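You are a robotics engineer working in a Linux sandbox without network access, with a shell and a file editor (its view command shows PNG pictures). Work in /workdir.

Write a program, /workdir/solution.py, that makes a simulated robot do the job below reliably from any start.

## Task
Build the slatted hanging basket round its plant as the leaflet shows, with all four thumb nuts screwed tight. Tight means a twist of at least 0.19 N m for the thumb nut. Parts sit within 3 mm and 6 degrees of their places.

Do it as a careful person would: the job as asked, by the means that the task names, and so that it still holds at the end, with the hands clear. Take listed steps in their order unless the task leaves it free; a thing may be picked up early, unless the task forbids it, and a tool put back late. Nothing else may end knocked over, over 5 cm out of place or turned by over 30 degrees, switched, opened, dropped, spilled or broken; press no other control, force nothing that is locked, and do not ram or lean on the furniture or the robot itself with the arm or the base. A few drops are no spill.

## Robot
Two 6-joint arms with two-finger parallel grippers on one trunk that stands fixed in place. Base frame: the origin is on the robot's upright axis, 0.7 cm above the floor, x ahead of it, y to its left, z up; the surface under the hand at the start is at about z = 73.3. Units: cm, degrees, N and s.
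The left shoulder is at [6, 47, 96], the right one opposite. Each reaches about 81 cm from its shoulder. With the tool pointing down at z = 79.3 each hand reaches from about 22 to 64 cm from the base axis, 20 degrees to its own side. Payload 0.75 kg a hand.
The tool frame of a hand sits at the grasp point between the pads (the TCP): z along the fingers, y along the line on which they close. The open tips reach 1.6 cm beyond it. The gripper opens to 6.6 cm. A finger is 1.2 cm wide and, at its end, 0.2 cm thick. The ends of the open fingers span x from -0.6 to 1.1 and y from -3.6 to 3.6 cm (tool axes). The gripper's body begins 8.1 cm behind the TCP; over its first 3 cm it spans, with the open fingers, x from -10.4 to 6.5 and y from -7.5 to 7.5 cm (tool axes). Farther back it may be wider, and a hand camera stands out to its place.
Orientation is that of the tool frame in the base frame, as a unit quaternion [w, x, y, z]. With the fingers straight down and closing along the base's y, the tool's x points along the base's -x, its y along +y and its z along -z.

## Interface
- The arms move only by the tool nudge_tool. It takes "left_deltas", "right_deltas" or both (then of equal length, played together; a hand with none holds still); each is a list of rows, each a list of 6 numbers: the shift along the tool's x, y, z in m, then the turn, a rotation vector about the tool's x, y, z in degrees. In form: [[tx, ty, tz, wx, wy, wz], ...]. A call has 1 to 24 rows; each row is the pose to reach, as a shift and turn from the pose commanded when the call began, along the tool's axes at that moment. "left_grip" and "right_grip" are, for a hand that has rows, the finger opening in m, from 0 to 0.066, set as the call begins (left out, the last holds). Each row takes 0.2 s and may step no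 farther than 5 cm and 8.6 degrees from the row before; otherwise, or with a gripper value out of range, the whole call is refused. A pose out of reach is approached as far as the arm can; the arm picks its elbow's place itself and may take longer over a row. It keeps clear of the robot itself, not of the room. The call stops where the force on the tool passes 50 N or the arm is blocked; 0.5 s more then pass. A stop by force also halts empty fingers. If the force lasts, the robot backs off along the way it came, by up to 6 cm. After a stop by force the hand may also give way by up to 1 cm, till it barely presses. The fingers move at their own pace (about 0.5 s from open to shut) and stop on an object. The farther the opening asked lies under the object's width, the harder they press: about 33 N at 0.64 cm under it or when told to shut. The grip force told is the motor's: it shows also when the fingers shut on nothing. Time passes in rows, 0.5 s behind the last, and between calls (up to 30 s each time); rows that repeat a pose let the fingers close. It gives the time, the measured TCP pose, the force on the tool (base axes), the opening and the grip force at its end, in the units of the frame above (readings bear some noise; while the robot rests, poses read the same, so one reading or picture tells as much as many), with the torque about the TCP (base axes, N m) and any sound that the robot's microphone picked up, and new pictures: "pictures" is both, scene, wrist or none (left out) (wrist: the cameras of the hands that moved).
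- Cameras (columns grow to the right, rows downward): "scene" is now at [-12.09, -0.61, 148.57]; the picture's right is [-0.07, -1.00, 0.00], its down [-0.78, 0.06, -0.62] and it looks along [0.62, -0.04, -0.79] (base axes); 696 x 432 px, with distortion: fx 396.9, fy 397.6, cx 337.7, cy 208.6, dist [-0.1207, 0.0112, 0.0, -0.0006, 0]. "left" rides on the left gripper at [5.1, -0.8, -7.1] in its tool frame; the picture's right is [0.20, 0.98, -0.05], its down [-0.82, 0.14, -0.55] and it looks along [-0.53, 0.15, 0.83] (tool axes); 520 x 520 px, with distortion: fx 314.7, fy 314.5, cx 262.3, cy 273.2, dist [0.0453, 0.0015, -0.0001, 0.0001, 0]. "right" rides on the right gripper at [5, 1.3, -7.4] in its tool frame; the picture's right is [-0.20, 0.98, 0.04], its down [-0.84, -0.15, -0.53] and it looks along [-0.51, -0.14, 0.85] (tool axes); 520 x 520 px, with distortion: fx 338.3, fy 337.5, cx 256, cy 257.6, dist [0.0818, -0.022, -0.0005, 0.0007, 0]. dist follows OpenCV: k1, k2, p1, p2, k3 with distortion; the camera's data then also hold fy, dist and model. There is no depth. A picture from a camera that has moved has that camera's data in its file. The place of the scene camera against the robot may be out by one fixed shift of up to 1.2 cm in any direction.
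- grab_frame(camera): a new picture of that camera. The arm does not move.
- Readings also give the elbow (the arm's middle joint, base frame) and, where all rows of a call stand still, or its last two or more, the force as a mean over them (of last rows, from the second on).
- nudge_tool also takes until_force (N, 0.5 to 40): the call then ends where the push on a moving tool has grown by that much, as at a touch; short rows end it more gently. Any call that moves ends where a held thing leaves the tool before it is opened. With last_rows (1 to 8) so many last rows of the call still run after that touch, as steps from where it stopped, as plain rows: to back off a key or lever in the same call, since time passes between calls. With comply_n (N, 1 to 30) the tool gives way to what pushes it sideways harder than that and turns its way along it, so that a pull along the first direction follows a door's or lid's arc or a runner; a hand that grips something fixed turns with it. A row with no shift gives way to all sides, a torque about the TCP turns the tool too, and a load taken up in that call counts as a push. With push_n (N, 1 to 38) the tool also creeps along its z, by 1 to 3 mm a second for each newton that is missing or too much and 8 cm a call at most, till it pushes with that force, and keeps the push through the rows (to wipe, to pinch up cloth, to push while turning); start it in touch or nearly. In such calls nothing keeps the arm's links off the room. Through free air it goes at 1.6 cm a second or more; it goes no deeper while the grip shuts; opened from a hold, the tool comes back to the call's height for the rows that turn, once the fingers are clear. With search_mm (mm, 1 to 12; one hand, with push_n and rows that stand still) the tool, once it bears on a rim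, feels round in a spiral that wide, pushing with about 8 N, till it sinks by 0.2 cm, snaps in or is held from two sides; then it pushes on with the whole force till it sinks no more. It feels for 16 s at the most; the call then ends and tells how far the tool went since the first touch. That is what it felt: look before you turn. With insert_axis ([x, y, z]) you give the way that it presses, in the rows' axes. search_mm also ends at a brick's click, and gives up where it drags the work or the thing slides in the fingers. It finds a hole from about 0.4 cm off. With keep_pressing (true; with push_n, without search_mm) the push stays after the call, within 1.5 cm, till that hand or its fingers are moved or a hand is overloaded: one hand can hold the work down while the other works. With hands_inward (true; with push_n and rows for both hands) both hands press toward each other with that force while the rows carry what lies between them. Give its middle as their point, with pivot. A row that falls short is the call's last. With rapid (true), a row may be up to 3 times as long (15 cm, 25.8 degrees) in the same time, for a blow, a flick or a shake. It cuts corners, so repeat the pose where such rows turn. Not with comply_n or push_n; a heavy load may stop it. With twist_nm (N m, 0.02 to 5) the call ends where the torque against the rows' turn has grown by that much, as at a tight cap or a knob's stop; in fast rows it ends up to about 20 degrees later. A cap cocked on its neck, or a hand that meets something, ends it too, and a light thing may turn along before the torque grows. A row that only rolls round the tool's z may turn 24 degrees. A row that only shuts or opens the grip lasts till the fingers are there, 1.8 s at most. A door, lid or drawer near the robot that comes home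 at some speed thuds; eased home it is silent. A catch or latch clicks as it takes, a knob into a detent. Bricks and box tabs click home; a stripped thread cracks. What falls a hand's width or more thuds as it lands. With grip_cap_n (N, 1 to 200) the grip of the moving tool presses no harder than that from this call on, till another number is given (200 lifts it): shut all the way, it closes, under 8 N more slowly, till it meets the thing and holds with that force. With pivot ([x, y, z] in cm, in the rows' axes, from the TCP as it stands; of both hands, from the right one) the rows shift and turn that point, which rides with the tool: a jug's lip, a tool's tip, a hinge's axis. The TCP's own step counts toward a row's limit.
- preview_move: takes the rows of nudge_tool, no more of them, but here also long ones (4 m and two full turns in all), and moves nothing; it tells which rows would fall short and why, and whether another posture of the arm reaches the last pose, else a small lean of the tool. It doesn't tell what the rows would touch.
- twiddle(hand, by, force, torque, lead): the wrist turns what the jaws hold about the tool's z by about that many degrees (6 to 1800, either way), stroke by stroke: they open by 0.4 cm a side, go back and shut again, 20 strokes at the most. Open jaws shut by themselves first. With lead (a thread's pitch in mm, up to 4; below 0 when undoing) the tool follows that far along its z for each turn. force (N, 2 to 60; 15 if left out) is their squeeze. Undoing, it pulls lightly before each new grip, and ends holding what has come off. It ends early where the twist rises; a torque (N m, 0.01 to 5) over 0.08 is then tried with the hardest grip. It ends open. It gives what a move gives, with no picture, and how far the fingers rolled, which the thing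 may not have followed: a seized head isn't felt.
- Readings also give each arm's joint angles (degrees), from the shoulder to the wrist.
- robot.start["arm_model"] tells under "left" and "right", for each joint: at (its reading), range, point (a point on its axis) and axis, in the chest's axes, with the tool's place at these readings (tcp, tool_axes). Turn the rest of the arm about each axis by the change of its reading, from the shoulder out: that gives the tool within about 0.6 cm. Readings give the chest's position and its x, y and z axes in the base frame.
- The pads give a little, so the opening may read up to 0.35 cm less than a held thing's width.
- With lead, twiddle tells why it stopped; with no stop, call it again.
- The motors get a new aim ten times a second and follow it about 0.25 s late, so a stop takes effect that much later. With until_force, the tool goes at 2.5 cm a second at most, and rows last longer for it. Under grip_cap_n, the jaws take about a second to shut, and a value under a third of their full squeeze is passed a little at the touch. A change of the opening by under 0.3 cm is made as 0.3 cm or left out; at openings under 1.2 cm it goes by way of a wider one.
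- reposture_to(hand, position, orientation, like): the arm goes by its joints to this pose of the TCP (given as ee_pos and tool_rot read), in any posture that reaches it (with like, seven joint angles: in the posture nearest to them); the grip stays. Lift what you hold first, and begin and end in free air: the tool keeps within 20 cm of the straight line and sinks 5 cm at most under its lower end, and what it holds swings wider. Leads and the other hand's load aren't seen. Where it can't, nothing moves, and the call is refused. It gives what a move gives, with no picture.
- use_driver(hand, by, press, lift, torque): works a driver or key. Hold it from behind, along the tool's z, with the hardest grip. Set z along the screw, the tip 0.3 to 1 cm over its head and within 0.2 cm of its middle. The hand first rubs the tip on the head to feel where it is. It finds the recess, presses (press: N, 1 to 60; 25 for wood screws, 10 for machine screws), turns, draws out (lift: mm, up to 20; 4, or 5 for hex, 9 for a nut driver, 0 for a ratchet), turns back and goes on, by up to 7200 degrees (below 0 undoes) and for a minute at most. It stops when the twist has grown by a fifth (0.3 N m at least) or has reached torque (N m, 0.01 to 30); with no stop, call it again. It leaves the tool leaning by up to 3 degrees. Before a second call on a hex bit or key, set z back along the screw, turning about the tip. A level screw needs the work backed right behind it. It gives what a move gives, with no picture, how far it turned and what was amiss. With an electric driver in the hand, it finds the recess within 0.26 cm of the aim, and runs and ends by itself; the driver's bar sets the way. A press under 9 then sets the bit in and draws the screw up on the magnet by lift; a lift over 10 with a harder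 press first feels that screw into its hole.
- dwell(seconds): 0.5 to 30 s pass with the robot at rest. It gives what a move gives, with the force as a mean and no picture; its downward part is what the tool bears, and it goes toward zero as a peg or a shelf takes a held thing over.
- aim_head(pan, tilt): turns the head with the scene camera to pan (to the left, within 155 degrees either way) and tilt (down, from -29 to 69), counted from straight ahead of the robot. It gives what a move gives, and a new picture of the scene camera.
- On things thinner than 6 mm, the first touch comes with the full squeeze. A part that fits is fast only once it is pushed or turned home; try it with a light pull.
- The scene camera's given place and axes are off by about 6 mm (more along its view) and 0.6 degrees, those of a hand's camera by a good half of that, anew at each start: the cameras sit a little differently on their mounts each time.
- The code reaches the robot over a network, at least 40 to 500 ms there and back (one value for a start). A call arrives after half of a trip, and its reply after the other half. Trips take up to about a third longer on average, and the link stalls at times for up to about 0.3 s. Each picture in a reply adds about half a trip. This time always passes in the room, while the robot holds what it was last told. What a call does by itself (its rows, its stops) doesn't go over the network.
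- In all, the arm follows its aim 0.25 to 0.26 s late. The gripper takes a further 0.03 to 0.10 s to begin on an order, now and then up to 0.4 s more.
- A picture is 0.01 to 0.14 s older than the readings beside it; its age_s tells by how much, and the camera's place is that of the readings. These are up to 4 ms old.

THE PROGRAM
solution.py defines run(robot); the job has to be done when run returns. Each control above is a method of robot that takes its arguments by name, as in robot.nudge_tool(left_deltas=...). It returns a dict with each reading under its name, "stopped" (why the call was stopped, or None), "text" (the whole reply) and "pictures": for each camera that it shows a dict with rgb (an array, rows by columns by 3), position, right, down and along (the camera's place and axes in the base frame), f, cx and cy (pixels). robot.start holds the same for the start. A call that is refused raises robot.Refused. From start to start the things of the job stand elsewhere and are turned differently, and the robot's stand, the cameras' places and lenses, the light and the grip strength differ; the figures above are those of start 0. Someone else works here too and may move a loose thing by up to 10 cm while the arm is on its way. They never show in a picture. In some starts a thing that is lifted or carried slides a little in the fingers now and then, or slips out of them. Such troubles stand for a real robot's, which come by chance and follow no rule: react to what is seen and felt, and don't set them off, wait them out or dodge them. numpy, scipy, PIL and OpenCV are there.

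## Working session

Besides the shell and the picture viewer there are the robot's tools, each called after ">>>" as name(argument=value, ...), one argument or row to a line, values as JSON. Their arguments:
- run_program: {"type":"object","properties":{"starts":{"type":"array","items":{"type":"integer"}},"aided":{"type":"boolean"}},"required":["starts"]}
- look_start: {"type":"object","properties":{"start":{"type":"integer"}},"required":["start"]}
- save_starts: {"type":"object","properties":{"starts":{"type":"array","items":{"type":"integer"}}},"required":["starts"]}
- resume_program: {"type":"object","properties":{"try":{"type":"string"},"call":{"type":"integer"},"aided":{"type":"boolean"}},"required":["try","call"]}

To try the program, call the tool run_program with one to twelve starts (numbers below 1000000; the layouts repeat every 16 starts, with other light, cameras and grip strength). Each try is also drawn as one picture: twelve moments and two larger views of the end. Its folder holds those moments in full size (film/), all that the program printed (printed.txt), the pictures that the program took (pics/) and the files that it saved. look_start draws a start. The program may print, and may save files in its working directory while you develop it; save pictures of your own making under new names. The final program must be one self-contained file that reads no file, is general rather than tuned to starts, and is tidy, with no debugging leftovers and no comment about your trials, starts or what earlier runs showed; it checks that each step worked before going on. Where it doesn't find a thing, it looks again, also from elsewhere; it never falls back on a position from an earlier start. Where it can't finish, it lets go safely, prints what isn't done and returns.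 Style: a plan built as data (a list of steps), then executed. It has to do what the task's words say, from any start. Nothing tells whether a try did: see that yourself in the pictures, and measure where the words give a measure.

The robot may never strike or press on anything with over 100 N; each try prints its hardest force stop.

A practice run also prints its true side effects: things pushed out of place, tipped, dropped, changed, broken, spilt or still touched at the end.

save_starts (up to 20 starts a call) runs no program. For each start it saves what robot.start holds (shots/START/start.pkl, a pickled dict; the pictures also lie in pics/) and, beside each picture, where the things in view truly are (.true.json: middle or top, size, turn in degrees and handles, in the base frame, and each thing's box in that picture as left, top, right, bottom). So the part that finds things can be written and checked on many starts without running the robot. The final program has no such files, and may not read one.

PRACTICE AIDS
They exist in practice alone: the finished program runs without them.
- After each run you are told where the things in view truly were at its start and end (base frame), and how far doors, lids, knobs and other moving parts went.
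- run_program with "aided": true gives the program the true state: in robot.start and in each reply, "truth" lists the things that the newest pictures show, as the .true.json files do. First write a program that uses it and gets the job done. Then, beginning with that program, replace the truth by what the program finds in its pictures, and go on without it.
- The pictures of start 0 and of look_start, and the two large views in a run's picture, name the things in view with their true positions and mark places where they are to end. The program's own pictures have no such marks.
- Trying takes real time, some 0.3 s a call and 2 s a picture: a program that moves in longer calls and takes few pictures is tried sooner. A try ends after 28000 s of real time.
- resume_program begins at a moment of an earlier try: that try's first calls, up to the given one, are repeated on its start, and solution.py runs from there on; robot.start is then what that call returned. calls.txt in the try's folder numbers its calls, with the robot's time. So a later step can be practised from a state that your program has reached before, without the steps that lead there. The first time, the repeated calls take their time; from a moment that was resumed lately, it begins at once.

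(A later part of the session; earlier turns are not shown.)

```bash
cd /workdir && cat src/50_see.py src/60_bench.py
```

```text
# ---------------------------------------------------------------- finding things

TABLE_PAINT = np.array([0.88, 1.0, 0.89])


def ramp(value, zero, one):
    return np.clip((value - zero) / (one - zero), 0, 1)


def balance_of(views, table):
    """The colour gains of a camera that give the table ahead of the robot its known paint."""
    ahead = np.stack(np.meshgrid(np.arange(30.0, 62), np.arange(-45.0, 45), [table]), -1)[:, :, 0]
    colours = np.vstack([sample(view.rgb, view.project(ahead))[view.shows(view.project(ahead))] for view in views])
    mint = colours[:, 1].astype(float) - colours[:, 0]
    return TABLE_PAINT / np.median(colours[mint >= np.percentile(mint, 90) - 12], 0)


def likeness(colour, kind):
    """How well colours, balanced against the table's paint, suit a kind of thing (0 to 1)."""
    red, green, blue = np.moveaxis(colour + 0.02, -1, 0)
    warmth, yellow = (red - blue) / red, (green - blue) / np.maximum(red - blue, 0.01)
    mint = 1 - (red + blue) / (2 * green)
    if kind in ("brown", "floor"):
        return ramp(red / green, 1.05, 1.18) * ramp(yellow, 0.74, 0.62) * ramp(yellow, -0.2, 0) * ramp(red, 0.45, 0.8)
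    if kind == "pot":
        return ramp(red / green, 1.06, 1.16) * ramp(yellow, 0.8, 0.66) * ramp(yellow, -0.2, 0) * ramp(red, 0.15, 0.25)
    if kind == "white":
        return ramp((red + blue) / 2, 0.82, 1.02) * ramp(mint, 0.095, 0.055)
    if kind == "strap":
        return ramp(green, 0.88, 0.7) * ramp(warmth, 0.25, 0.14) * ramp(mint, 0.11, 0.06)
    if kind == "nut":
        return ramp(warmth, 0.1, 0.25) * ramp(yellow, 0.46, 0.6) * ramp(yellow, 1.4, 1.2) * ramp(red, 0.35, 0.55)
    if kind == "flower":
        return ramp(mint, -0.35, -0.7) * ramp(blue / green, 1.1, 1.4) * ramp(red, 0.3, 0.5)
    tint = ramp(red / green, 0.99, 0.94) * ramp(mint, 0.03, 0.07) * ramp(blue / green, 0.66, 0.76)
    return tint * ramp(green, 0.45, 0.6)


class Chart:
    """Views laid over each other on a level plane, as if seen from straight above."""

    def __init__(self, views, middle, spans, cell=0.25, steep=0.5, hiding=()):
        axes = [np.arange(-span, span + cell / 2, cell) for span in spans]
        self.points = np.stack(np.meshgrid(*axes, [0.0], indexing="ij"), -1)[:, :, 0] + middle
        self.cell = cell
        layers = np.full((*self.points.shape, len(views)), 255, np.uint8)
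        for k, view in enumerate(views):
            pixels, sight = view.project(self.points), unit(self.points - view.pose.p)
            good = view.shows(pixels) & (sight[..., 2] < -steep) & (sight @ view.pose.R[:, 2] > 0.3)
            if hiding:
                good &= sample(sum(view.silhouette(part.skin()) for part in hiding), pixels) == 0
            layers[good, :, k] = np.minimum(sample(view.colour, pixels)[good] * 120, 254)
        layers.sort(-1)
        count = (layers < 255).sum(-1, keepdims=True)
        self.seen = count[..., 0, 0] > 0
        middles = np.take_along_axis(layers, np.concatenate([np.maximum(count - 1, 0), count], -1) // 2, -1)
        self.colour = (middles.mean(-1) / 120 * self.seen[..., None]).astype(np.float32)

    def like(self, kind):
        return (likeness(self.colour, kind) * self.seen).astype(np.float32)

    def match(self, kind, scale, allowed, least=0.45):
        """The parts of a kind that show in the chart, with their scores, best first."""
        length, width, height = SIZE[kind]
        axis = np.arange(-int((length * 0.72 + 2) / self.cell), int((length * 0.72 + 2) / self.cell) + 1)
        around = np.stack(np.meshgrid(axis, axis, [0], indexing="ij"), -1)[:, :, 0] * self.cell / scale
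        evidence = (self.like(kind) - 0.4) * self.seen
        best, yaws = np.zeros(self.seen.shape, np.float32), np.zeros(self.seen.shape)
        for yaw in [0] if kind == "nut" else range(0, 180, 3):
            x, y, _ = np.moveaxis(np.abs(around @ rot_z(yaw)), -1, 0)
            if kind == "nut":
                body = np.hypot(x, y) < length / 2
                beside = [np.abs(np.hypot(x, y) - length) < 0.5]
            elif kind == "floor":
                body = (x < length / 2) & (y < 6.9) & (np.abs(wrap(y, 3)) < 0.9)
                beside = [(x < 5) & (y < 6) & ~body, np.abs(np.maximum(x, y) - 8.2) < 0.5]
            else:
                body = (x < length / 2) & (y < width / 2)
                beside = [(x < length / 2) & (np.abs(y - width) < 0.7), (np.abs(x - length / 2 - 1) < 0.8) & (y < 1)]
            kernel = body / body.sum() - sum(zone / zone.sum() for zone in beside) / len(beside)
            score = cv2.filter2D(evidence, -1, kernel.astype(np.float32), borderType=cv2.BORDER_CONSTANT)
            yaws[score > best] = yaw
            best = np.maximum(best, score)
        best *= allowed
        found = []
        while best.max() > least:
            index = np.unravel_index(best.argmax(), best.shape)
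            pose = Pose(self.points[index] - UP * height * scale, rot_z(yaws[index]))
            found.append((float(best[index]), Part(kind, pose, scale)))
            best[np.all(np.abs(pose.inverse(self.points)[..., :2]) < [length / 2 + 1, width / 2 + 1], -1)] = 0
        return found


def find_plant(views, places, scale):
    """The plant at the one of these places where the most views show a pot under blossoms."""
    votes = []
    for kind, heights, blur in (("pot", (1, 2.5), 2), ("flower", (12, 14.5), 9)):
        total, count = 0, 0.5
        for view in views:
            mask = cv2.GaussianBlur(likeness(view.colour, kind), (0, 0), blur)
            for height in heights:
                points = places + UP * height * scale
                pixels = view.project(points)
                good = view.shows(pixels) & ((points - view.pose.p) @ view.pose.R[:, 2] > 3)
                total, count = total + good * sample(mask, pixels[None])[0], count + good
        votes.append(total / count)
    score = (votes[0] + 0.15) * votes[1]
    return Part("plant", Pose(places[score.argmax()]), scale) if score.max() > 0.05 else None


PROBE = np.arange(-45, 45.1, 0.5)


def probe_edges(part, view, spread, model):
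    """For each edge point in sight: the contrast peaks across it, its weight and how it moves with the pose."""
    points = part.at(model[:, 0])
    sight = view.pose.p - points
    facing = np.einsum("nkj,nj->nk", model[:, 2:] @ part.pose.R.T, sight) > 0
    pixels = view.project(points)
    along = view.project(points + 0.02 * model[:, 1] @ part.pose.R.T) - pixels + 1e-9
    sharp = np.sum(model[:, 2] * model[:, 3], 1) < 0.9
    weight = np.where(facing.all(1), 0.7 * sharp, facing.any(1)) * ramp(norm(along) * norm(sight) / view.f, 0, 0.014)
    keep = (weight > 0.1) & view.shows(pixels) & (sight @ view.pose.R[:, 2] < -2)
    if part.kind == "plant":
        keep &= np.sum(model[:, 0, :2] * unit((sight @ part.pose.R)[:, :2]), 1) > -0.3
    if part.kind == "nut":
        keep &= (norm(model[:, 0, :2]) > 1) | ((model[:, 0, 2] > 1) == (sight @ part.pose.R[:, 2] > 0))
    if keep.sum() < 12:
        return None
    pixels, along = pixels[keep], unit(along[keep])
    across = along[:, ::-1] * [1, -1]
    lines = pixels[:, None] + across[:, None] * PROBE[:, None]
    profile = sum(sample(view.colour, lines + along[:, None] * k) for k in (-1.5, 0, 1.5)) + 0.5
    slope = 2 * ndimage.gaussian_filter1d(profile, 1.8, axis=1, order=1) / ndimage.uniform_filter1d(profile, 25, axis=1)
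    contrast = norm(2 * slope - slope.mean(-1, keepdims=True))
    peaks = (contrast >= ndimage.maximum_filter1d(contrast, 5, axis=1)) * contrast ** 2 / (contrast ** 2 + 0.04 ** 2)
    moves = [np.sum((view.project(part.varied(step).at(model[keep, 0])) - pixels) * across, 1) * 100
             for step in spread / 100]
    return peaks, weight[keep], np.array(moves).T


def spread_about(centre, amounts):
    """Shifts and turns about a frame given in a part's own frame, as rows for fit_edges."""
    changes = [centre.nudged(step) @ centre.inverse for step in np.diag(amounts) if step.any()]
    return [np.r_[change.p, to_rotvec(change.R), 0] for change in changes]


def fit_edges(part, views, spread, models=None):
    """The part moved so that its edges suit the views, and the share of them that does.

    The spread tells how far it may be off: three shifts and three turns in its own axes, and the scale.
    A matrix gives such changes as its rows. models may give, for each view, the edges to look for.
    """
    models = models or [model_edges(part.kind)] * len(views)
    spread = np.diag(spread) if np.ndim(spread) == 1 else np.array(spread)
    spread = spread[spread.any(1)]
    dice = np.random.default_rng(0)
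    change, share = np.zeros(len(spread)), 0.0
    for scatter in (1.0, 0.3, 0.0):
        probes = [probe_edges(part.varied(change @ spread), view, spread, model) for view, model in zip(views, models)]
        if not any(probes):
            return part, 0.0
        peaks, weight, moves = (np.concatenate(column) for column in zip(*filter(None, probes)))
        step = np.zeros(len(spread))
        if scatter:
            few = dice.permutation(len(peaks))[:500]
            trials = dice.normal(0, scatter, (1500, len(spread)))
            for _ in range(7):
                blur = max(0.8, 0.25 * np.std(trials @ moves[few].T, 0).mean())
                near = np.minimum(ndimage.gaussian_filter1d(peaks[few], 2 * blur, axis=1) * 5 * blur, 1)
                index = np.round((trials @ moves[few].T - PROBE[0]) * 2).astype(int).clip(0, len(PROBE) - 1)
                merit = near[np.arange(len(few)), index] @ weight[few] / weight[few].sum()
                best = trials[np.argsort(0.008 * norm(change + trials) ** 2 - merit)[:60]]
                base, one, other = (dice.choice(best, 700) for _ in range(3))
                trials = np.vstack([best, base + 0.5 * (one - other)])
            step = best[0]
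        for blur in (1.5, 1.2, 1, 0.8, 0.8, 0.8):
            pull = peaks * np.exp(-0.5 * ((PROBE - (moves @ step)[:, None]) / blur) ** 2)
            mass = pull.sum(1) + 1e-9
            trust = weight * mass / 4
            step = np.linalg.solve(moves.T * trust @ moves + np.eye(len(spread)),
                                   moves.T @ (trust * (pull @ PROBE) / mass) - change)
        change, share = change + step, float(np.average(mass > 0.25, weights=weight))
    return part.varied(change @ spread), share

# ---------------------------------------------------------------- the table and what is on it

KIT = {"brown": 8, "white": 4, "strap": 2, "nut": 4}
# The robot's own stand and the feet of its arms, as prisms.
STAND = [(0, 0, 20, 62, 0.1, 0, 84), (6, 47, 11, 9, 1, 0, 89), (6, -47, 11, 9, 1, 0, 89)]
FOREARM_RADIUS = 4.0
MAT = 20.0
ON_TABLE = (0.4, 0.4, 0.3, 0.4, 0.4, 2)     # spread of a part that a chart has shown
ROUND_ON_TABLE = (0.3, 0.3, 0.3, 0, 0, 0)
POT_ON_TABLE = (0.8, 0.8, 0.25, 2, 2, 0)


def fit_on_table(part, views, doubt=1.0):
    """Like fit_edges, for a part that lies on the table about where it is thought to."""
    amounts = np.array({"nut": ROUND_ON_TABLE, "plant": POT_ON_TABLE}.get(part.kind, ON_TABLE)) * doubt
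    if part.kind == "nut" and part.tilt == 90:
        amounts[5] = 12 * doubt
    return fit_edges(part, views, spread_about(part.pose.inverse @ Pose(part.foot, rot_z(part.pose.yaw)), amounts))


def recognise(part, views):
    """Like fit_on_table, for a part that is given upright but may have fallen over."""
    fits = [fit_on_table(part, views)]
    for tilt in TOPPLED.get(part.kind, ()) if fits[0][1] < 0.85 else ():
        step = 360 if tilt == 180 or part.kind in SLATS else 30 if part.kind == "nut" else 180
        for yaw in range(0, 360, step):
            fallen, share = fit_on_table(part.lying(part.foot, part.pose.yaw + yaw, tilt), views, 1.4)
            dev.margin(part, fits[0], (fallen, share))  # DEV
            if share > (0.65 if part.kind == "nut" else 0.55):
                fits.append((fallen, share))
    return best_fit(fits)


def best_fit(fits):
    """A nut on its head suits much of an upright one's outline, and an upright slat much of a fallen one's."""
    return max(fits, key=lambda fit: fit[1] + {0: 0, 180: 0.06}.get(fit[0].tilt, -0.05))


def views_onto(point, views, steep=0.5, most=8):
    """The views that show a point best."""
    good = [view for view in views if unit(point - view.pose.p)[2] < -steep and view.shows(view.project(point), 20)]
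    return sorted(good, key=lambda view: norm(point - view.pose.p))[:most]


def morph(mask, operation, size):
    return cv2.morphologyEx(mask.astype(np.uint8), operation,
                            cv2.getStructuringElement(cv2.MORPH_ELLIPSE, (size, size))) > 0


class Bench:
    """What is known of the table: its extent, the tall things that stand on it, and the parts."""

    CELL = 0.3

    def __init__(self, views, height):
        self.height, self.parts, self.floor, self.site = height, [], None, None
        self.measured = False       # whether the floor has been measured from close by where it now stands
        chart = self.chart(views, 0.0)
        paint = morph(cv2.blur(chart.like("table"), (5, 5)) > 0.55, cv2.MORPH_OPEN, 5)
        patches = ndimage.label(morph(paint, cv2.MORPH_DILATE, 9))[0]
        paint &= patches == np.bincount(patches[patches > 0]).argmax()
        hull = cv2.convexHull(cv2.findNonZero(paint.astype(np.uint8)))
        self.points, top = chart.points, cv2.fillConvexPoly(np.zeros(paint.shape, np.uint8), hull, 1) > 0
        covered = ndimage.label(morph(top & ~paint, cv2.MORPH_OPEN, 25))[0]
        at_the_back = covered[~np.pad(top, ((0, 8), (0, 0)))[8:]]
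        tall = morph(np.isin(covered, at_the_back[at_the_back > 0]), cv2.MORPH_DILATE, 11)
        tall = morph(tall & ~paint, cv2.MORPH_OPEN, 11)
        self.from_tall = ndimage.distance_transform_edt(~tall) * self.CELL if tall.any() else np.full(top.shape, 99.0)
        self.from_edge = ndimage.distance_transform_edt(top) * self.CELL
        self.open = (self.from_edge > 0.9) & (self.from_tall > 1)
        self.from_mat = self._from_mat((chart.like("strap") - 1.2 * paint + 0.1) * self.open)

    def chart(self, views, height, hiding=()):
        return Chart(views, [49, 0, self.height + height], (40, 112), self.CELL, 0.45, hiding)

    def _from_mat(self, evidence):
        """Each place's distance from the edge of the square mat, below zero on the mat."""
        around = np.stack(np.meshgrid(*[np.arange(-52, 53) * self.CELL] * 2, [0], indexing="ij"), -1)[:, :, 0]
        fits = []
        for yaw in range(0, 90, 2):
            square = np.abs(around @ rot_z(yaw)).max(-1) < MAT / 2
            score = cv2.filter2D(evidence, -1, square.astype(float))
            fits.append((score.max(), yaw, score.argmax()))
        _, yaw, index = max(fits)
        return np.abs((self.points - self.points.reshape(-1, 3)[index]) @ rot_z(yaw)).max(-1) - MAT / 2

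    def look_up(self, layer, points):
        index = np.round((points[..., :2] - self.points[0, 0, :2]) / self.CELL).astype(int)
        return layer[index[..., 0].clip(0, layer.shape[0] - 1), index[..., 1].clip(0, layer.shape[1] - 1)]

    def loose(self, *kinds):
        return [part for part in self.parts
                if not part.built and part is not self.floor and (part.kind in kinds or not kinds)]

    def built_at(self, kind, seat):
        """The part that has been put into a seat, if there is one."""
        return next((part for part in self.parts
                     if part.built and part.kind == kind and norm(part.pose.p - self.floor.at(seat.p)) < 0.5), None)

    def fit_basket(self, views, spread):
        """Like fit_edges, for the floor with its rods and the slats and straps on them."""
        floor, built = self.floor, [part for part in self.parts if part.built]
        edges = [model_edges("floor"), model_edges("rods")]
        for part in built:
            if part.kind not in ("plant", "nut"):
                seat, own = floor.pose.inverse @ part.pose, model_edges(part.kind)[::2]
                own = own[np.hypot(np.abs(own[:, 0, 0]) - ROD, own[:, 0, 1]) > 0.7] @ seat.R.T
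                own[:, 0] += seat.p / floor.scale
                edges.append(own)
        return fit_edges(floor, views, spread, self.edges_in_sight(floor, np.vstack(edges), views))

    def edges_in_sight(self, part, edges, views, without=None):
        room = Room(self, [self.floor, *(other for other in self.parts if other.built and other is not without)])
        return [edges[~room.hides(part.at(edges[:, 0]), view.pose.p)] for view in views]

    def move_basket(self, pose):
        """Note a new pose of the floor, with all that is built on it."""
        change = pose @ self.floor.pose.inverse
        for part in self.parts:
            if part.built:
                part.pose = change @ part.pose
        self.floor.pose = pose

    def find_basket(self, views):
        """See that the basket stands where it did; else look for it round its plant."""
        def fitted(pose):
            self.move_basket(pose)
            near = views_onto(pose(UP * 5), views, 0.35, 3)
            return self.fit_basket(near, (0.9, 0.9, 0.3, 0.6, 0.6, 4, 0)) if near else (replace(self.floor), 0.0)

        last = self.floor.pose
        fits = [fitted(last)]
        if fits[0][1] < 0.6:
            places = self.points[::3, ::3][norm(self.points[::3, ::3] - last.p) < 18]
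            plant = find_plant(views, places + UP * self.floor.size[2], self.floor.scale)
            for turn in range(-90, 91, 10) if plant else ():
                fits.append(fitted(Pose([*plant.pose.p[:2], last.p[2]], rot_z(last.yaw + turn))))
        floor, share = max(fits, key=lambda fit: fit[1])
        dev.log("find basket", len(fits), share, floor.pose.p - last.p, floor.pose.yaw - last.yaw)  # DEV
        moved = share > 0.45 and norm(floor.pose(CORNERS) - last(CORNERS)).max() > 0.9
        self.move_basket(floor.pose if moved else last)
        self.measured &= not moved

    def take_stock(self, views):
        """Find anew the floor, with what is built on it, and all loose parts."""
        self.parts = [part for part in self.parts if part.built]
        if self.parts:
            self.find_basket(views)
        else:
            self.measured = False
            chart = self.chart(views, SIZE["floor"][2])
            found = [one for scale in (0.94, 1.0, 1.06) for one in chart.match("floor", scale, self.open)]
            if not found:
                raise Setback("the basket's floor is nowhere to be seen")
            floor = max(found, key=lambda one: one[0])[1]
            self.floor = fit_edges(floor, views_onto(floor.pose.p, views), (0.5, 0.5, 0.4, 1, 1, 2, 0.04))[0]
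        self.parts.append(self.floor)
        scale, allowed = self.floor.scale, self.open & ~self._under(self.floor)
        if not any(part.kind == "plant" for part in self.parts):
            plant = find_plant(views, self.points[::3, ::3][allowed[::3, ::3]], scale)
            if plant:
                self.parts.append(fit_on_table(plant, views_onto(plant.at(UP * 4), views, 0.3))[0])
                allowed &= norm((self.points - self.parts[-1].pose.p)[..., :2]) > 3
        hiding = [part for part in self.parts if part is not self.floor]
        raised, flat = self.chart(views, 1.3, hiding), self.chart(views, 0.3, hiding)
        flat.seen &= self.from_mat > 0          # the mat is as dark as the straps
        for kind, count in KIT.items():
            count -= sum(part.kind == kind for part in self.parts)
            chart, found = flat if kind == "strap" else raised, []
            for score, part in chart.match(kind, scale, allowed, 0.3)[:count and count + 3]:
                part.pose.p[2] = self.height
                fit = fit_on_table if kind == "nut" else recognise      # how a nut lies shows only from close by
                part, share = fit(part, views_onto(part.pose.p, views, most=4))
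                found += [(score + 2 * share, part)] * (share > 0.35 and score + share > 0.85)
            for _, part in sorted(found, key=lambda one: -one[0])[:count]:
                self.parts.append(part)
                allowed &= ~self._under(part)

    def _under(self, part):
        return np.all(np.abs((self.points - part.foot) @ rot_z(part.pose.yaw))[..., :2] < part.size[:2] / 2 + 0.3, -1)


class Room:
    """The free space among some parts, the tall things on the table and the robot's stand."""

    def __init__(self, bench, parts):
        self.bench = bench
        frames = [Pose()] * len(STAND) + [part.pose for part in parts for _ in PRISMS[part.kind]]
        sizes = np.vstack(STAND + [np.array(PRISMS[part.kind]) * part.scale for part in parts])
        self.axes = np.array([frame.R for frame in frames])
        self.middles = np.array([frame([*size[:2], size[5:].mean()]) for frame, size in zip(frames, sizes)])
        self.halves, self.radii = np.c_[sizes[:, 2:4], (sizes[:, 6] - sizes[:, 5]) / 2], sizes[:, 4]

    def _gaps(self, points, which=slice(None)):
        beyond = np.abs((points - self.middles[which, None]) @ self.axes[which]) - self.halves[which, None]
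        aside = norm(np.maximum(beyond[..., :2], 0)) - self.radii[which, None]
        return np.where((aside > 0) & (beyond[..., 2] > 0), np.hypot(aside, beyond[..., 2]),
                        np.maximum(aside, beyond[..., 2]))

    def gaps(self, points, enough=6.0):
        """How far each point is from the nearest thing; the table's top doesn't count."""
        middle = (points.min(0) + points.max(0)) / 2
        near = self._gaps(middle[None])[:, 0] < norm(points - middle).max() + enough
        tall = np.maximum(self.bench.look_up(self.bench.from_tall, points), points[:, 2] - self.bench.height - 32)
        return np.minimum(self._gaps(points, near).min(0, initial=enough), tall)

    def hides(self, points, eye):
        """Which of these points are hidden from an eye."""
        start, ray = (points - self.middles[:, None]) @ self.axes, unit(eye - points) @ self.axes + 1e-9
        halves = (self.halves + np.outer(self.radii, [0.8, 0.8, 0]) - 0.03)[:, None]
        entry, leave = np.sort([(-halves - start) / ray, (halves - start) / ray], 0)
        return ((entry.max(-1) < leave.min(-1)) & (leave.min(-1) > 0)).any(0)

    def around(self, arm, motors, opening, load=None):
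        """The least gap between the arm, with its load if one is given, and anything else."""
        tool = arm.pose_at(motors)
        fingers = tool(np.vstack([finger_points(round(opening, 1), side) for side in (-1, 1)]))
        body = tool(arm.body)
        gap = min(self.gaps(fingers).min(), self.gaps(body).min() - 0.3, body[:, 2].min() - self.bench.height - 0.3,
                  self.gaps(arm.forearm(motors), 10).min() - FOREARM_RADIUS)
        return gap if load is None else min(gap, self.gaps(tool(load)).min())

    def strain(self, arm, pose, grasp, lift=2.5, least=0.35):
        """How awkward it is to take or leave a part at this pose; infinite if it can't be done."""
        tool = pose @ grasp.tool
        stations = []
        for station in (tool, tool.raised(lift), tool @ Pose([0, 0, -grasp.approach])):
            stations.append(arm.solve(station, margin=3))
            if stations[-1] is None:
                return np.inf
        gap = np.inf
        for motors in stations:
            gap = min(gap, self.around(arm, motors, grasp.opening))
            if gap < least:
                return np.inf
        elbow, wrist = np.min(stations, 0)[[2, 4]]
        return 2 * ramp(gap, 1.5, 0.3) + ramp(stations[0][1], 64, 68) + ramp(elbow, 50, 26) + 1.5 * ramp(wrist, 30, 12)

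    def route(self, arm, goal, opening, load=None):
        """Motor angles along a clear way to a pose, as low as the things in between allow."""
        start, end, best, least = arm.pose, arm.reach(goal), None, 0.6
        ends = np.array([self.around(arm, motors, opening, load) for motors in (arm.motors, end)])
        tips = np.vstack([finger_points(round(opening, 1), -1), finger_points(round(opening, 1), 1)]
                         + ([] if load is None else [load]))
        lowest = min(start(tips)[:, 2].min() - 0.3, goal(tips)[:, 2].min() - 0.3, self.bench.height + 2.5)
        heights, sweeps = (0, 7, 12, 16.5, 20, 23.5, 27, 31), (arm.sweep, arm.level_sweep, arm.staged_sweep)
        if norm((goal.p - start.p)[:2]) > 16:
            heights = heights[4 if load is None else 1:]
        for backing, cross, height in itertools.product((0, 6, 12), sweeps, heights):
            stops = [self.lifted(arm, pose @ Pose([0, 0, -backing]), tips, height) for pose in (start, goal)]
            if not all(stops):
                continue
            path = (arm.way(arm.motors, stops[0]) + cross(arm.reach(stops[0]), arm.reach(stops[1]))
                    + arm.way(arm.reach(stops[1]), goal))
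            lack = 0.0
            for before, after in zip([arm.motors] + path, path):
                for motors in ((before + after) / 2, after):
                    tool = arm.pose_at(motors)
                    wanted = min(1.8, *(ends - 0.2 + 0.1 * norm(tool.p - [start.p, goal.p])))
                    lack = max(lack, wanted - self.around(arm, motors, opening, load), lowest - tool(tips)[:, 2].min())
                if lack >= least:
                    break
            if lack < least:
                best, least = path, lack
            if least <= 0:
                break
        if best is None:
            raise Setback(f"there is no clear way for the {arm.side} arm")
        return best

    def lifted(self, arm, pose, tips=((0, 0, 0),), height=0.0):
        """The pose lifted until these tool points are so high over the table, drawn in as far as reach demands."""
        pose = pose.raised(max(0.0, self.bench.height + height - pose(tips)[:, 2].min()))
        inward = unit((arm.shoulder - pose.p) * [1, 1, 0])
        poses = (pose.shifted(inward * pull) for pull in range(0, 16, 2))
        return next((pose for pose in poses if arm.solve(pose) is not None), None)
```

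```bash
cd /workdir && cat src/70_choose.py src/80_hand.py
```

```text
# ---------------------------------------------------------------- choosing grasps and places

SITE_ROOM = 9.5            # half the width of the square that is cleared for the floor


def seat_of(kind, layer, side):
    """Where a part belongs in the floor's frame, at scale 1. Layers count from the floor, whose boards run along x."""
    height = SIZE["floor"][2] + min(layer, 6) * SIZE["brown"][2]
    if kind == "plant":
        return Pose(UP * height)
    if kind == "nut":
        return Pose(CORNERS[side] + UP * (height + SIZE["strap"][2]))
    turn = rot_z(90 if kind in SLATS and layer % 2 == 0 else 0)
    return Pose(turn @ [0, side * ROD, height], turn)


def seat_poses(floor, kind, seat):
    """The poses in which a part sits in its seat, one for each way round."""
    step = {"plant": 10, "nut": 15}.get(kind, 180)
    return [floor.pose @ Pose(seat.p * floor.scale, seat.R @ rot_z(yaw)) for yaw in range(0, 360, step)]


def rod_height(floor, seat):
    """How far the rods' ends stand above a seat."""
    return (ROD_TOP - seat.p[2]) * floor.scale


class Planner:
    """Chooses which hand takes what, how, and where it is put."""

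    def __init__(self, bench, arms):
        self.bench, self.arms = bench, arms
        self.builder = min(arms, key=lambda arm: arm.reach_to(bench.floor.pose.p))
        self.misses = []        # poses of the tool at which it has failed to take something

    def room(self, without=None, adding=()):
        parts = [part for part in self.bench.parts if part is not without]
        return Room(self.bench, parts + list(adding))

    def room_for(self, part):
        """The room for the hand that takes a part."""
        return self.room(part, [replace(part, kind="rods")] * (part.kind == "floor"))

    def takes(self, arm, part, grasps, most=40):
        """Those of these grasps with which an arm can take a part, as (cost, grasp), the best first."""
        room, ways = self.room_for(part), []
        for grasp in grasps:
            tool = part.pose @ grasp.tool
            if arm.reach_to(tool.p) < 78 and len(ways) < most:
                cost = grasp.cost + room.strain(arm, part.pose, grasp)
                cost += sum(3 * ramp(norm(to_rotvec(miss.R.T @ tool.R)), 70, 0)
                            for miss in self.misses if norm(miss.p - tool.p) < 2)
                if cost < np.inf:
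                    ways.append((cost, grasp))
        return sorted(ways, key=lambda way: way[0])

    def fittings(self, floor, kind, seat, room):
        """The grasps with which the builder can bring a part to its seat.

        Each comes with its cost, the part's pose in the seat and how far above it the hand must let go.
        """
        arm, top, ways, tried = self.builder, rod_height(floor, seat), {}, {}
        drops = {"plant": [0], "strap": [0], "nut": [top]}.get(kind, [0, 0.7, 1.4, 2.1, 2.8, 3.5])

        def judge(pose, grasp):
            if arm.solve((pose @ grasp.tool).raised(top + 2.5), margin=3) is None:
                return np.inf, 0
            costs = ((room.strain(arm, pose.raised(drop), grasp, top - drop + 1, 0.6) + drop, drop) for drop in drops)
            return next((cost for cost in costs if cost[0] < np.inf), (np.inf, 0))

        for grasp in grasps_of(kind, floor.scale):
            for pose in seat_poses(floor, kind, seat) if grasp.builds else ():
                key = tuple(np.round((pose @ grasp.tool)(np.eye(3) * 10).ravel(), 2))
                if key not in tried:
                    tried[key] = judge(pose, grasp)
                if tried[key][0] < ways.get(grasp, [np.inf])[0]:
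                    ways[grasp] = (tried[key][0], pose, tried[key][1])
        return ways

    def suits(self, floor, spare=0):
        """Whether the builder could do all the work on the floor where it stands."""
        for tip in floor.at(CORNERS + UP * ROD_TOP):
            facing = rot_z(heading(tip - self.builder.shoulder))
            motors = self.builder.solve(Pose(tip + UP * 3, facing @ FINGERS_DOWN), margin=3)
            if motors is None or motors[2] < 42 + spare:
                return False
        room = Room(self.bench, [floor, Part("plant", floor.pose.raised(floor.size[2]), floor.scale)])
        return all(self.fittings(floor, "brown", seat_of("brown", layer, side), room)
                   for layer in (0, 1) for side in (-1, 1))

    def within_reach(self, part, among):
        """Whether a hand could take a part if only these things stood round it."""
        room = Room(self.bench, [other for other in among if other is not part])
        return any(room.strain(arm, part.pose, grasp) < np.inf for grasp in part.grasps if grasp.cost < LAST_RESORT
                   for arm in self.arms if arm.reach_to(part.pose(grasp.tool.p)) < 78)

    def floor_grasp(self, site, among):
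        """The builder's best grasp for carrying the floor to a site among these parts, if it has one."""
        floor = self.bench.floor
        ways = [(grasp.cost, grasp) for grasp in grasps_of("floor", floor.scale)]
        for pose in (floor.pose, site):
            room = Room(self.bench, [*among, Part("rods", pose, floor.scale)])
            ways = [(cost + room.strain(self.builder, pose, grasp), grasp) for cost, grasp in ways if cost < np.inf]
        cost, grasp = min(ways, key=lambda way: way[0], default=(np.inf, None))
        return grasp if cost < np.inf else None

    def choose_site(self):
        """Choose the builder and where it is to build. Returns that pose, and the floor's grasp if it has to move."""
        bench, floor = self.bench, self.bench.floor
        self.builder = min(self.arms, key=lambda arm: arm.reach_to(floor.pose.p))
        hemmed_in = [part for part in bench.loose()
                     if not self.within_reach(part, [floor]) and self.within_reach(part, [])]
        if not hemmed_in and self.suits(floor) and self._firm_ground(floor.pose.p[None], floor.pose.R)[0]:
            return floor.pose, None
        places = bench.points[::5, ::5].reshape(-1, 3)
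        off_reach = np.abs(self.builder.reach_to(places) - 42)
        good = (off_reach < 7) & (bench.look_up(bench.from_tall, places) > 18)
        places, off_reach, sites = places[good], off_reach[good], []
        for turn in range(-45, 46, 15):
            facing = rot_z(floor.pose.yaw + turn)
            cost = norm(places - floor.pose.p) / 8 + abs(turn) / 40 + off_reach / 6
            cost += 3 * ~self._firm_ground(places, facing)
            cost[bench.look_up(bench.from_edge, places) < 13] = np.inf
            for part in bench.loose():
                cost += np.abs(((part.skin() - places[:, None]) @ facing)[..., :2]).max(-1).min(-1) < SITE_ROOM
            sites += [(value, Pose(place, facing)) for value, place in zip(cost, places) if value < np.inf]
        for _, pose in sorted(sites, key=lambda site: site[0])[:300]:
            there = replace(floor, pose=pose)
            if (self.suits(there, spare=5) and self.floor_grasp(pose, [])
                    and all(self.within_reach(part, [replace(there, scale=floor.scale * 1.15)]) for part in hemmed_in)):
                return pose, self.floor_grasp(pose, [])
        raise Setback("there is no place within reach to build the basket")

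    def _firm_ground(self, places, facing):
        """Where the floor wouldn't rock on the mat's edge."""
        corners = places[:, None] + CORNERS * 1.3 * self.bench.floor.scale @ facing.T
        return ((self.bench.look_up(self.bench.from_mat, corners).min(1) > 0)
                | (self.bench.look_up(self.bench.from_mat, places) < -4))

    def in_the_way(self):
        """The parts that have fallen over, lie on the site, or that no hand could take once the basket is built."""
        bench = self.bench
        basket = Part("basket", bench.site, bench.floor.scale)
        for part in sorted(bench.loose(), key=lambda part: part.kind != "plant"):
            near = np.abs(bench.site.inverse(part.skin())[:, :2]).max(1).min()
            if part.tilt or not bench.measured and bench.site is not bench.floor.pose and (
                    near < SITE_ROOM or part.kind == "plant" and not self.floor_grasp(bench.site, [part])):
                yield part
            elif not self.within_reach(part, [replace(basket, kind="floor") if part.kind == "plant" else basket]):
                yield part

    def free_spots(self, part, arms, tilt):
        """Poses in which a part can be set on the table at this tilt, the handiest for these arms first."""
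        bench = self.bench
        room = self.room(part, [Part("basket", bench.site, part.scale)])
        places = bench.points[::6, ::6].reshape(-1, 3)
        places = places[np.max([np.abs(arm.reach_to(places) - 46) for arm in arms], 0) < 22]
        gaps = np.array([room.gaps(row + UP * 0.2) for row in bench.points[::2, ::2]]).repeat(2, 0).repeat(2, 1)
        length, width, _ = part.size
        spots, margin = [], LOOP_TOP if part.kind == "strap" and tilt > 45 else 1.5
        for yaw in range(0, 360, 15) if length > width else range(0, 360, 30):
            spine = places[:, None] + np.linspace(-0.5, 0.5, 9)[:, None] * (length - width) * rot_z(yaw)[:, 0]
            gap = np.minimum(bench.look_up(gaps, spine), bench.look_up(bench.from_edge, spine) - 2).min(1) - width / 2
            from_mat = bench.look_up(bench.from_mat, spine)
            level = (from_mat.min(1) > width / 2 + 1) | (from_mat.max(1) < -width / 2 - 1) & (part.kind != "strap")
            cost = np.max([np.abs(arm.reach_to(places) - 44) for arm in arms], 0) - 2 * np.minimum(gap, 3.5)
            cost += norm(places - part.pose.p) / 10 + abs(wrap(yaw - part.pose.yaw)) / 90
            cost += np.where(level, 0, 3 if part.kind in SLATS else np.inf)
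            cost += 0.5 * np.maximum(0, 19 - norm((places - bench.site.p)[:, :2]))
            cost[gap <= margin] = np.inf
            spots += [(value, place, yaw) for value, place in zip(cost, places) if value < np.inf]
        return (part.lying(place, yaw, tilt).pose for _, place, yaw in sorted(spots, key=lambda spot: spot[0])[:2500])

    def next_move(self, part, wanted):
        """The move (arm, grasp, spot) that rights a fallen part, or else makes it easier to take; if there is one."""
        tipping, room = [grasp for grasp in part.grasps if grasp.builds], self.room(part)
        if part.tilt == 180:        # a nut on its head can be tipped to any side
            part.pose = min((part.pose @ Pose(R=rot_z(spin)) for spin in range(0, 360, 15)), key=lambda pose: min(
                room.strain(arm, pose, grasp) + (arm is not self.builder) for arm in self.arms for grasp in tipping))
        return (part.tilt and self.shift(part, tipping, TOPPLED[part.kind][part.tilt], wanted)
                or self.shift(part, part.grasps, part.tilt, wanted))

    def shift(self, part, using, tilt, wanted):
        """A move with one of these grasps that sets a part down at a tilt where the builder can go on with it.

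        For an upright part, wanted may list the builder's grasps. Failing that, the builder is to get at it in any way.
        """
        ways = {arm: self.takes(arm, part, using, most=24) for arm in self.arms}
        ways = {arm: found for arm, found in ways.items() if found}
        movers = sorted(ways, key=lambda arm: ways[arm][0][0] + 1.5 * (arm is not self.builder))
        now = self.room(part)
        later = self.room(part, [Part("floor" if part.kind == "plant" else "basket", self.bench.site, part.scale)])
        laid = part.lying(part.foot, 0, tilt)
        rested = laid.lying(part.foot, 0, laid.tilt)
        if rested.tilt or not wanted:
            wanted = [grasp for grasp in rested.grasps if grasp.builds]
        for grasps, ease in ((wanted, 2.5 if part.tilt else 1.2), (wanted, 4), (rested.grasps[:60], 4)):
            for arm in movers:
                for spot in self.free_spots(part, {arm, self.builder}, tilt):
                    rest = spot @ laid.pose.inverse @ rested.pose
                    if any(later.strain(self.builder, rest, grasp, least=0.9) < ease for grasp in grasps):
                        cost, grasp = min(((cost + now.strain(arm, spot, grasp, least=0.5 if tilt else 0.7), grasp)
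                                           for cost, grasp in ways[arm]), key=lambda way: way[0])
                        if cost < ways[arm][0][0] + ease:
                            return arm, grasp, spot
        return None

# ---------------------------------------------------------------- handling parts

POT_GRIP, FULL_GRIP = 8, 200            # N
# How far a part may sit off its expected place in the fingers: shifts and turns in the tool's axes.
IN_HAND = np.array([0.2, 0.12, 0.2, 1.0, 2.0, 1.0])


class Hand:
    """What one arm can do with parts: look at them, take them, carry them and set them down."""

    def __init__(self, arm, planner):
        self.arm, self.planner, self.bench = arm, planner, planner.bench
        self.part = self.grasp = self.hold = None       # what it holds, how, and its pose in the tool frame

    def travel(self, goal, grip=None, look=False):
        """Go to a pose along a clear way. The fingers close on the way, but open only once they are there."""
        arm = self.arm
        load = replace(self.part, pose=self.hold).skin() if self.part else None
        path = self.planner.room(self.part).route(arm, goal, arm.gap, load)
        if grip is None or grip < arm.gap + 0.2:
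            return arm.follow(path, hold=2, grip=grip, look=look)
        arm.follow(path)
        return arm.rest(2, grip=grip, look=look)

    def viewpoint(self, point, turn, distance=13.0, aside=0.0):
        """A free pose of the tool, turned about like this, from which its camera sees a point."""
        room = self.planner.room(self.part)
        load = replace(self.part, pose=self.hold).skin() if self.part else None
        opening = self.arm.gap if self.part else WIDE_OPEN
        outward = unit((point - self.arm.shoulder) * [1, 1, 0])
        options = itertools.product((0, -3, 3, -6, 6, 10), (0, 2, 4, 6, 9, -3), (0, 8, 16, -8, -16, -28), (0, -25, 25))
        for farther, pull, tilt, yaw in sorted(options, key=lambda option: np.abs(option) @ [1, 1, 0.33, 0.2]):
            leaning = from_rotvec(np.cross(outward, UP) * tilt) @ rot_z(yaw) @ turn
            pose = Pose(point - leaning @ [-3, aside, distance + farther] - outward * pull, leaning)
            motors = self.arm.solve(pose, margin=2)
            if motors is not None and room.around(self.arm, motors, opening, load) > 1.5:
                return pose
        raise Setback(f"the {self.arm.side} hand finds no place to look from")

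    def inspect(self, part, turn):
        """Look at a part on the table from close by and measure where it is."""
        top = part.foot + UP * part.size[2]
        distance = 17 if part.kind in ("floor", "plant") else 13
        view = self.travel(self.viewpoint((part.foot + top) / 2, turn, distance), grip=WIDE_OPEN, look=True)
        fits, foot, yaw = [fit_on_table(part, [view])], part.foot, part.pose.yaw
        if part.kind != "plant":
            if fits[0][1] < 0.65:
                chart = Chart([view], top, (12, 12), 0.2, 0.3)
                for _, found in chart.match(part.kind, part.scale, norm(chart.points - top) < 1.8, 0.3)[:1]:
                    foot, yaw = found.foot, yaw + (part.kind != "nut") * wrap(found.pose.yaw - yaw, 180)
            fits.append(recognise(part.lying(np.r_[foot[:2], self.bench.height], yaw, 0), [view]))
        self._accept(part, *best_fit(fits), view)

    @staticmethod
    def _accept(part, measured, share, view):
        dev.fit("look", part, measured, share, view)  # DEV
        if share < 0.5:
            raise Setback(f"{NAMES[part.kind]} doesn't look as expected")
        part.pose = Pose(measured.pose.p, rot_z(measured.pose.yaw)) if part.kind == "floor" else measured.pose
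        part.view = view

    def take(self, part, grasp):
        """Pick a part up from the table. Tells whether it did: it doesn't if the part lies another way than planned."""
        arm, planned = self.arm, part.pose
        self.planner.misses.append(planned @ grasp.tool)
        self.inspect(part, (planned @ grasp.tool).R)
        if norm(to_rotvec(planned.R.T @ part.pose.R)) > 15:
            return False
        back = Pose([0, 0, -grasp.approach])
        path = self.planner.room_for(part).route(arm, part.pose @ grasp.tool @ back, grasp.opening)
        view = arm.follow(path, hold=2, grip=grasp.opening, look=True)
        self._accept(part, *fit_on_table(part, [part.view, view, view], 0.5), view)
        tool = part.pose @ grasp.tool
        fine = 0.06 if part.kind == "nut" else 0.15
        arm.settle(tool @ back, 0.15, slack=0.4, tries=3)
        arm.slide(tool @ Pose([0, 0, -0.3]), step=0.8, hold=1)
        if norm(arm.pose.p - tool.p) > (0.9 if arm.force[2] > 5 else 1.4):
            raise Setback(f"the fingers met something on their way to {NAMES[part.kind]}")
        arm.settle(tool, fine, slack=0.1, tries=4)
        dev.log("at grasp", (tool.inverse @ arm.pose).p, arm.force)  # DEV
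        slip = arm.pose.inverse @ tool
        self.grasp, self.hold = grasp, Pose(slip.p * [1, 0, 1], rot_y(to_rotvec(slip.R)[1])) @ grasp.tool.inverse
        arm.rest(2, grip=0, grip_cap_n=POT_GRIP if part.kind == "plant" else FULL_GRIP)
        dev.log("gap", arm.gap, grasp.width)  # DEV
        self.check_grip(part)
        self.part = part
        self.planner.misses.pop()
        part.view = arm.slide(arm.pose.raised(2.5), step=1.0, hold=1, look=True)
        return True

    def check_grip(self, part):
        if not max(0.94 * self.grasp.width - 0.35, SHUT) < self.arm.gap < self.grasp.width + 0.35:
            raise Setback(f"the fingers don't hold {NAMES[part.kind]} as they should")

    def measure_hold(self, views, amounts=IN_HAND):
        """Measure how the part sits in the fingers, and blank it out of these views."""
        self.check_grip(self.part)
        views = [view.in_tool_frame() for view in views]
        amounts = amounts * ([1, 1, 1, 1, 1, 0] if self.part.kind == "nut" else 1)
        held, share = replace(self.part, pose=self.hold), 0.0
        for widening in (1, 3):
            spread = spread_about(self.hold.inverse @ Pose(UP * 0.7), amounts * widening)
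            fit = fit_edges(replace(held, pose=self.hold), views, spread)
            if fit[1] > share + 0.06:
                held, share = fit
        dev.fit("hold", replace(held, pose=self.hold), held, share, views[-1])  # DEV
        if share < 0.5:
            raise Setback(f"{NAMES[self.part.kind]} has slid in the fingers")
        self.hold = held.pose
        for view in views:
            view.blank(held.skin())

    def lower(self, pose, depth):
        """Let the tool down to this pose, and on by up to depth, until the load bears. Returns how far above it is."""
        arm = self.arm
        arm.slide(pose.raised(0.3), step=0.8, hold=1, learn=False)
        for height in np.arange(0, -depth, -0.25):
            arm.slide(pose.raised(height), hold=1, learn=False)
            dev.log("lower", height, arm.pose.p - pose.p, arm.force)  # DEV
            if arm.pose.p[2] - pose.p[2] > height + (0.3 if arm.force[2] > 3 else 0.9):
                break
        arm.press(np.zeros(3))
        return arm.pose.p[2] - pose.p[2]

    def release(self):
        """Open the fingers; only half as far if their backs wedge against something."""
        self.part, closed = None, self.arm.gap
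        self.arm.rest(2, grip=self.grasp.opening, grip_cap_n=FULL_GRIP)
        if self.arm.gap < self.grasp.opening - 0.2:
            self.arm.rest(2, grip=(closed + self.arm.gap) / 2)

    def back_off(self):
        self.arm.follow(self.arm.way(self.arm.motors, self.arm.pose @ Pose([0, 0, -self.grasp.approach])))

    def give_up(self):
        """Draw back from whatever the hand was doing, and lay down the loose part that it may still hold."""
        arm = self.arm
        if self.grasp and arm.gap < self.grasp.opening - 0.3 and (not self.part or arm.gap <= SHUT):
            arm.press(np.zeros(3))
            self.release()
        arm.follow(arm.way(arm.motors, self.planner.room().lifted(arm, arm.pose.raised(3))), learn=False)
        arm.anchor()
        if self.part:
            room = self.planner.room(self.part)
            self.put_down(next(spot for spot in self.planner.free_spots(self.part, [arm], self.part.tilt)
                               if room.strain(arm, spot, self.grasp, least=0.7) < np.inf))

    def put_down(self, spot):
        """Set the held part on the table."""
        part, laid, tool = self.part, replace(self.part, pose=spot), spot @ self.grasp.tool
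        tool = tool.raised(laid.foot[2] - replace(part, pose=tool @ self.hold).foot[2])
        self.travel(tool.raised(2.2))
        if self.arm.gap <= SHUT:
            raise Setback(f"{NAMES[part.kind]} has slipped out of the fingers")
        self.lower(tool, 0.8)
        foot = np.r_[replace(part, pose=self.arm.pose @ self.hold).foot[:2], laid.foot[2]]
        part.pose = part.lying(foot, spot.yaw, laid.tilt).pose
        self.release()
        self.back_off()
```

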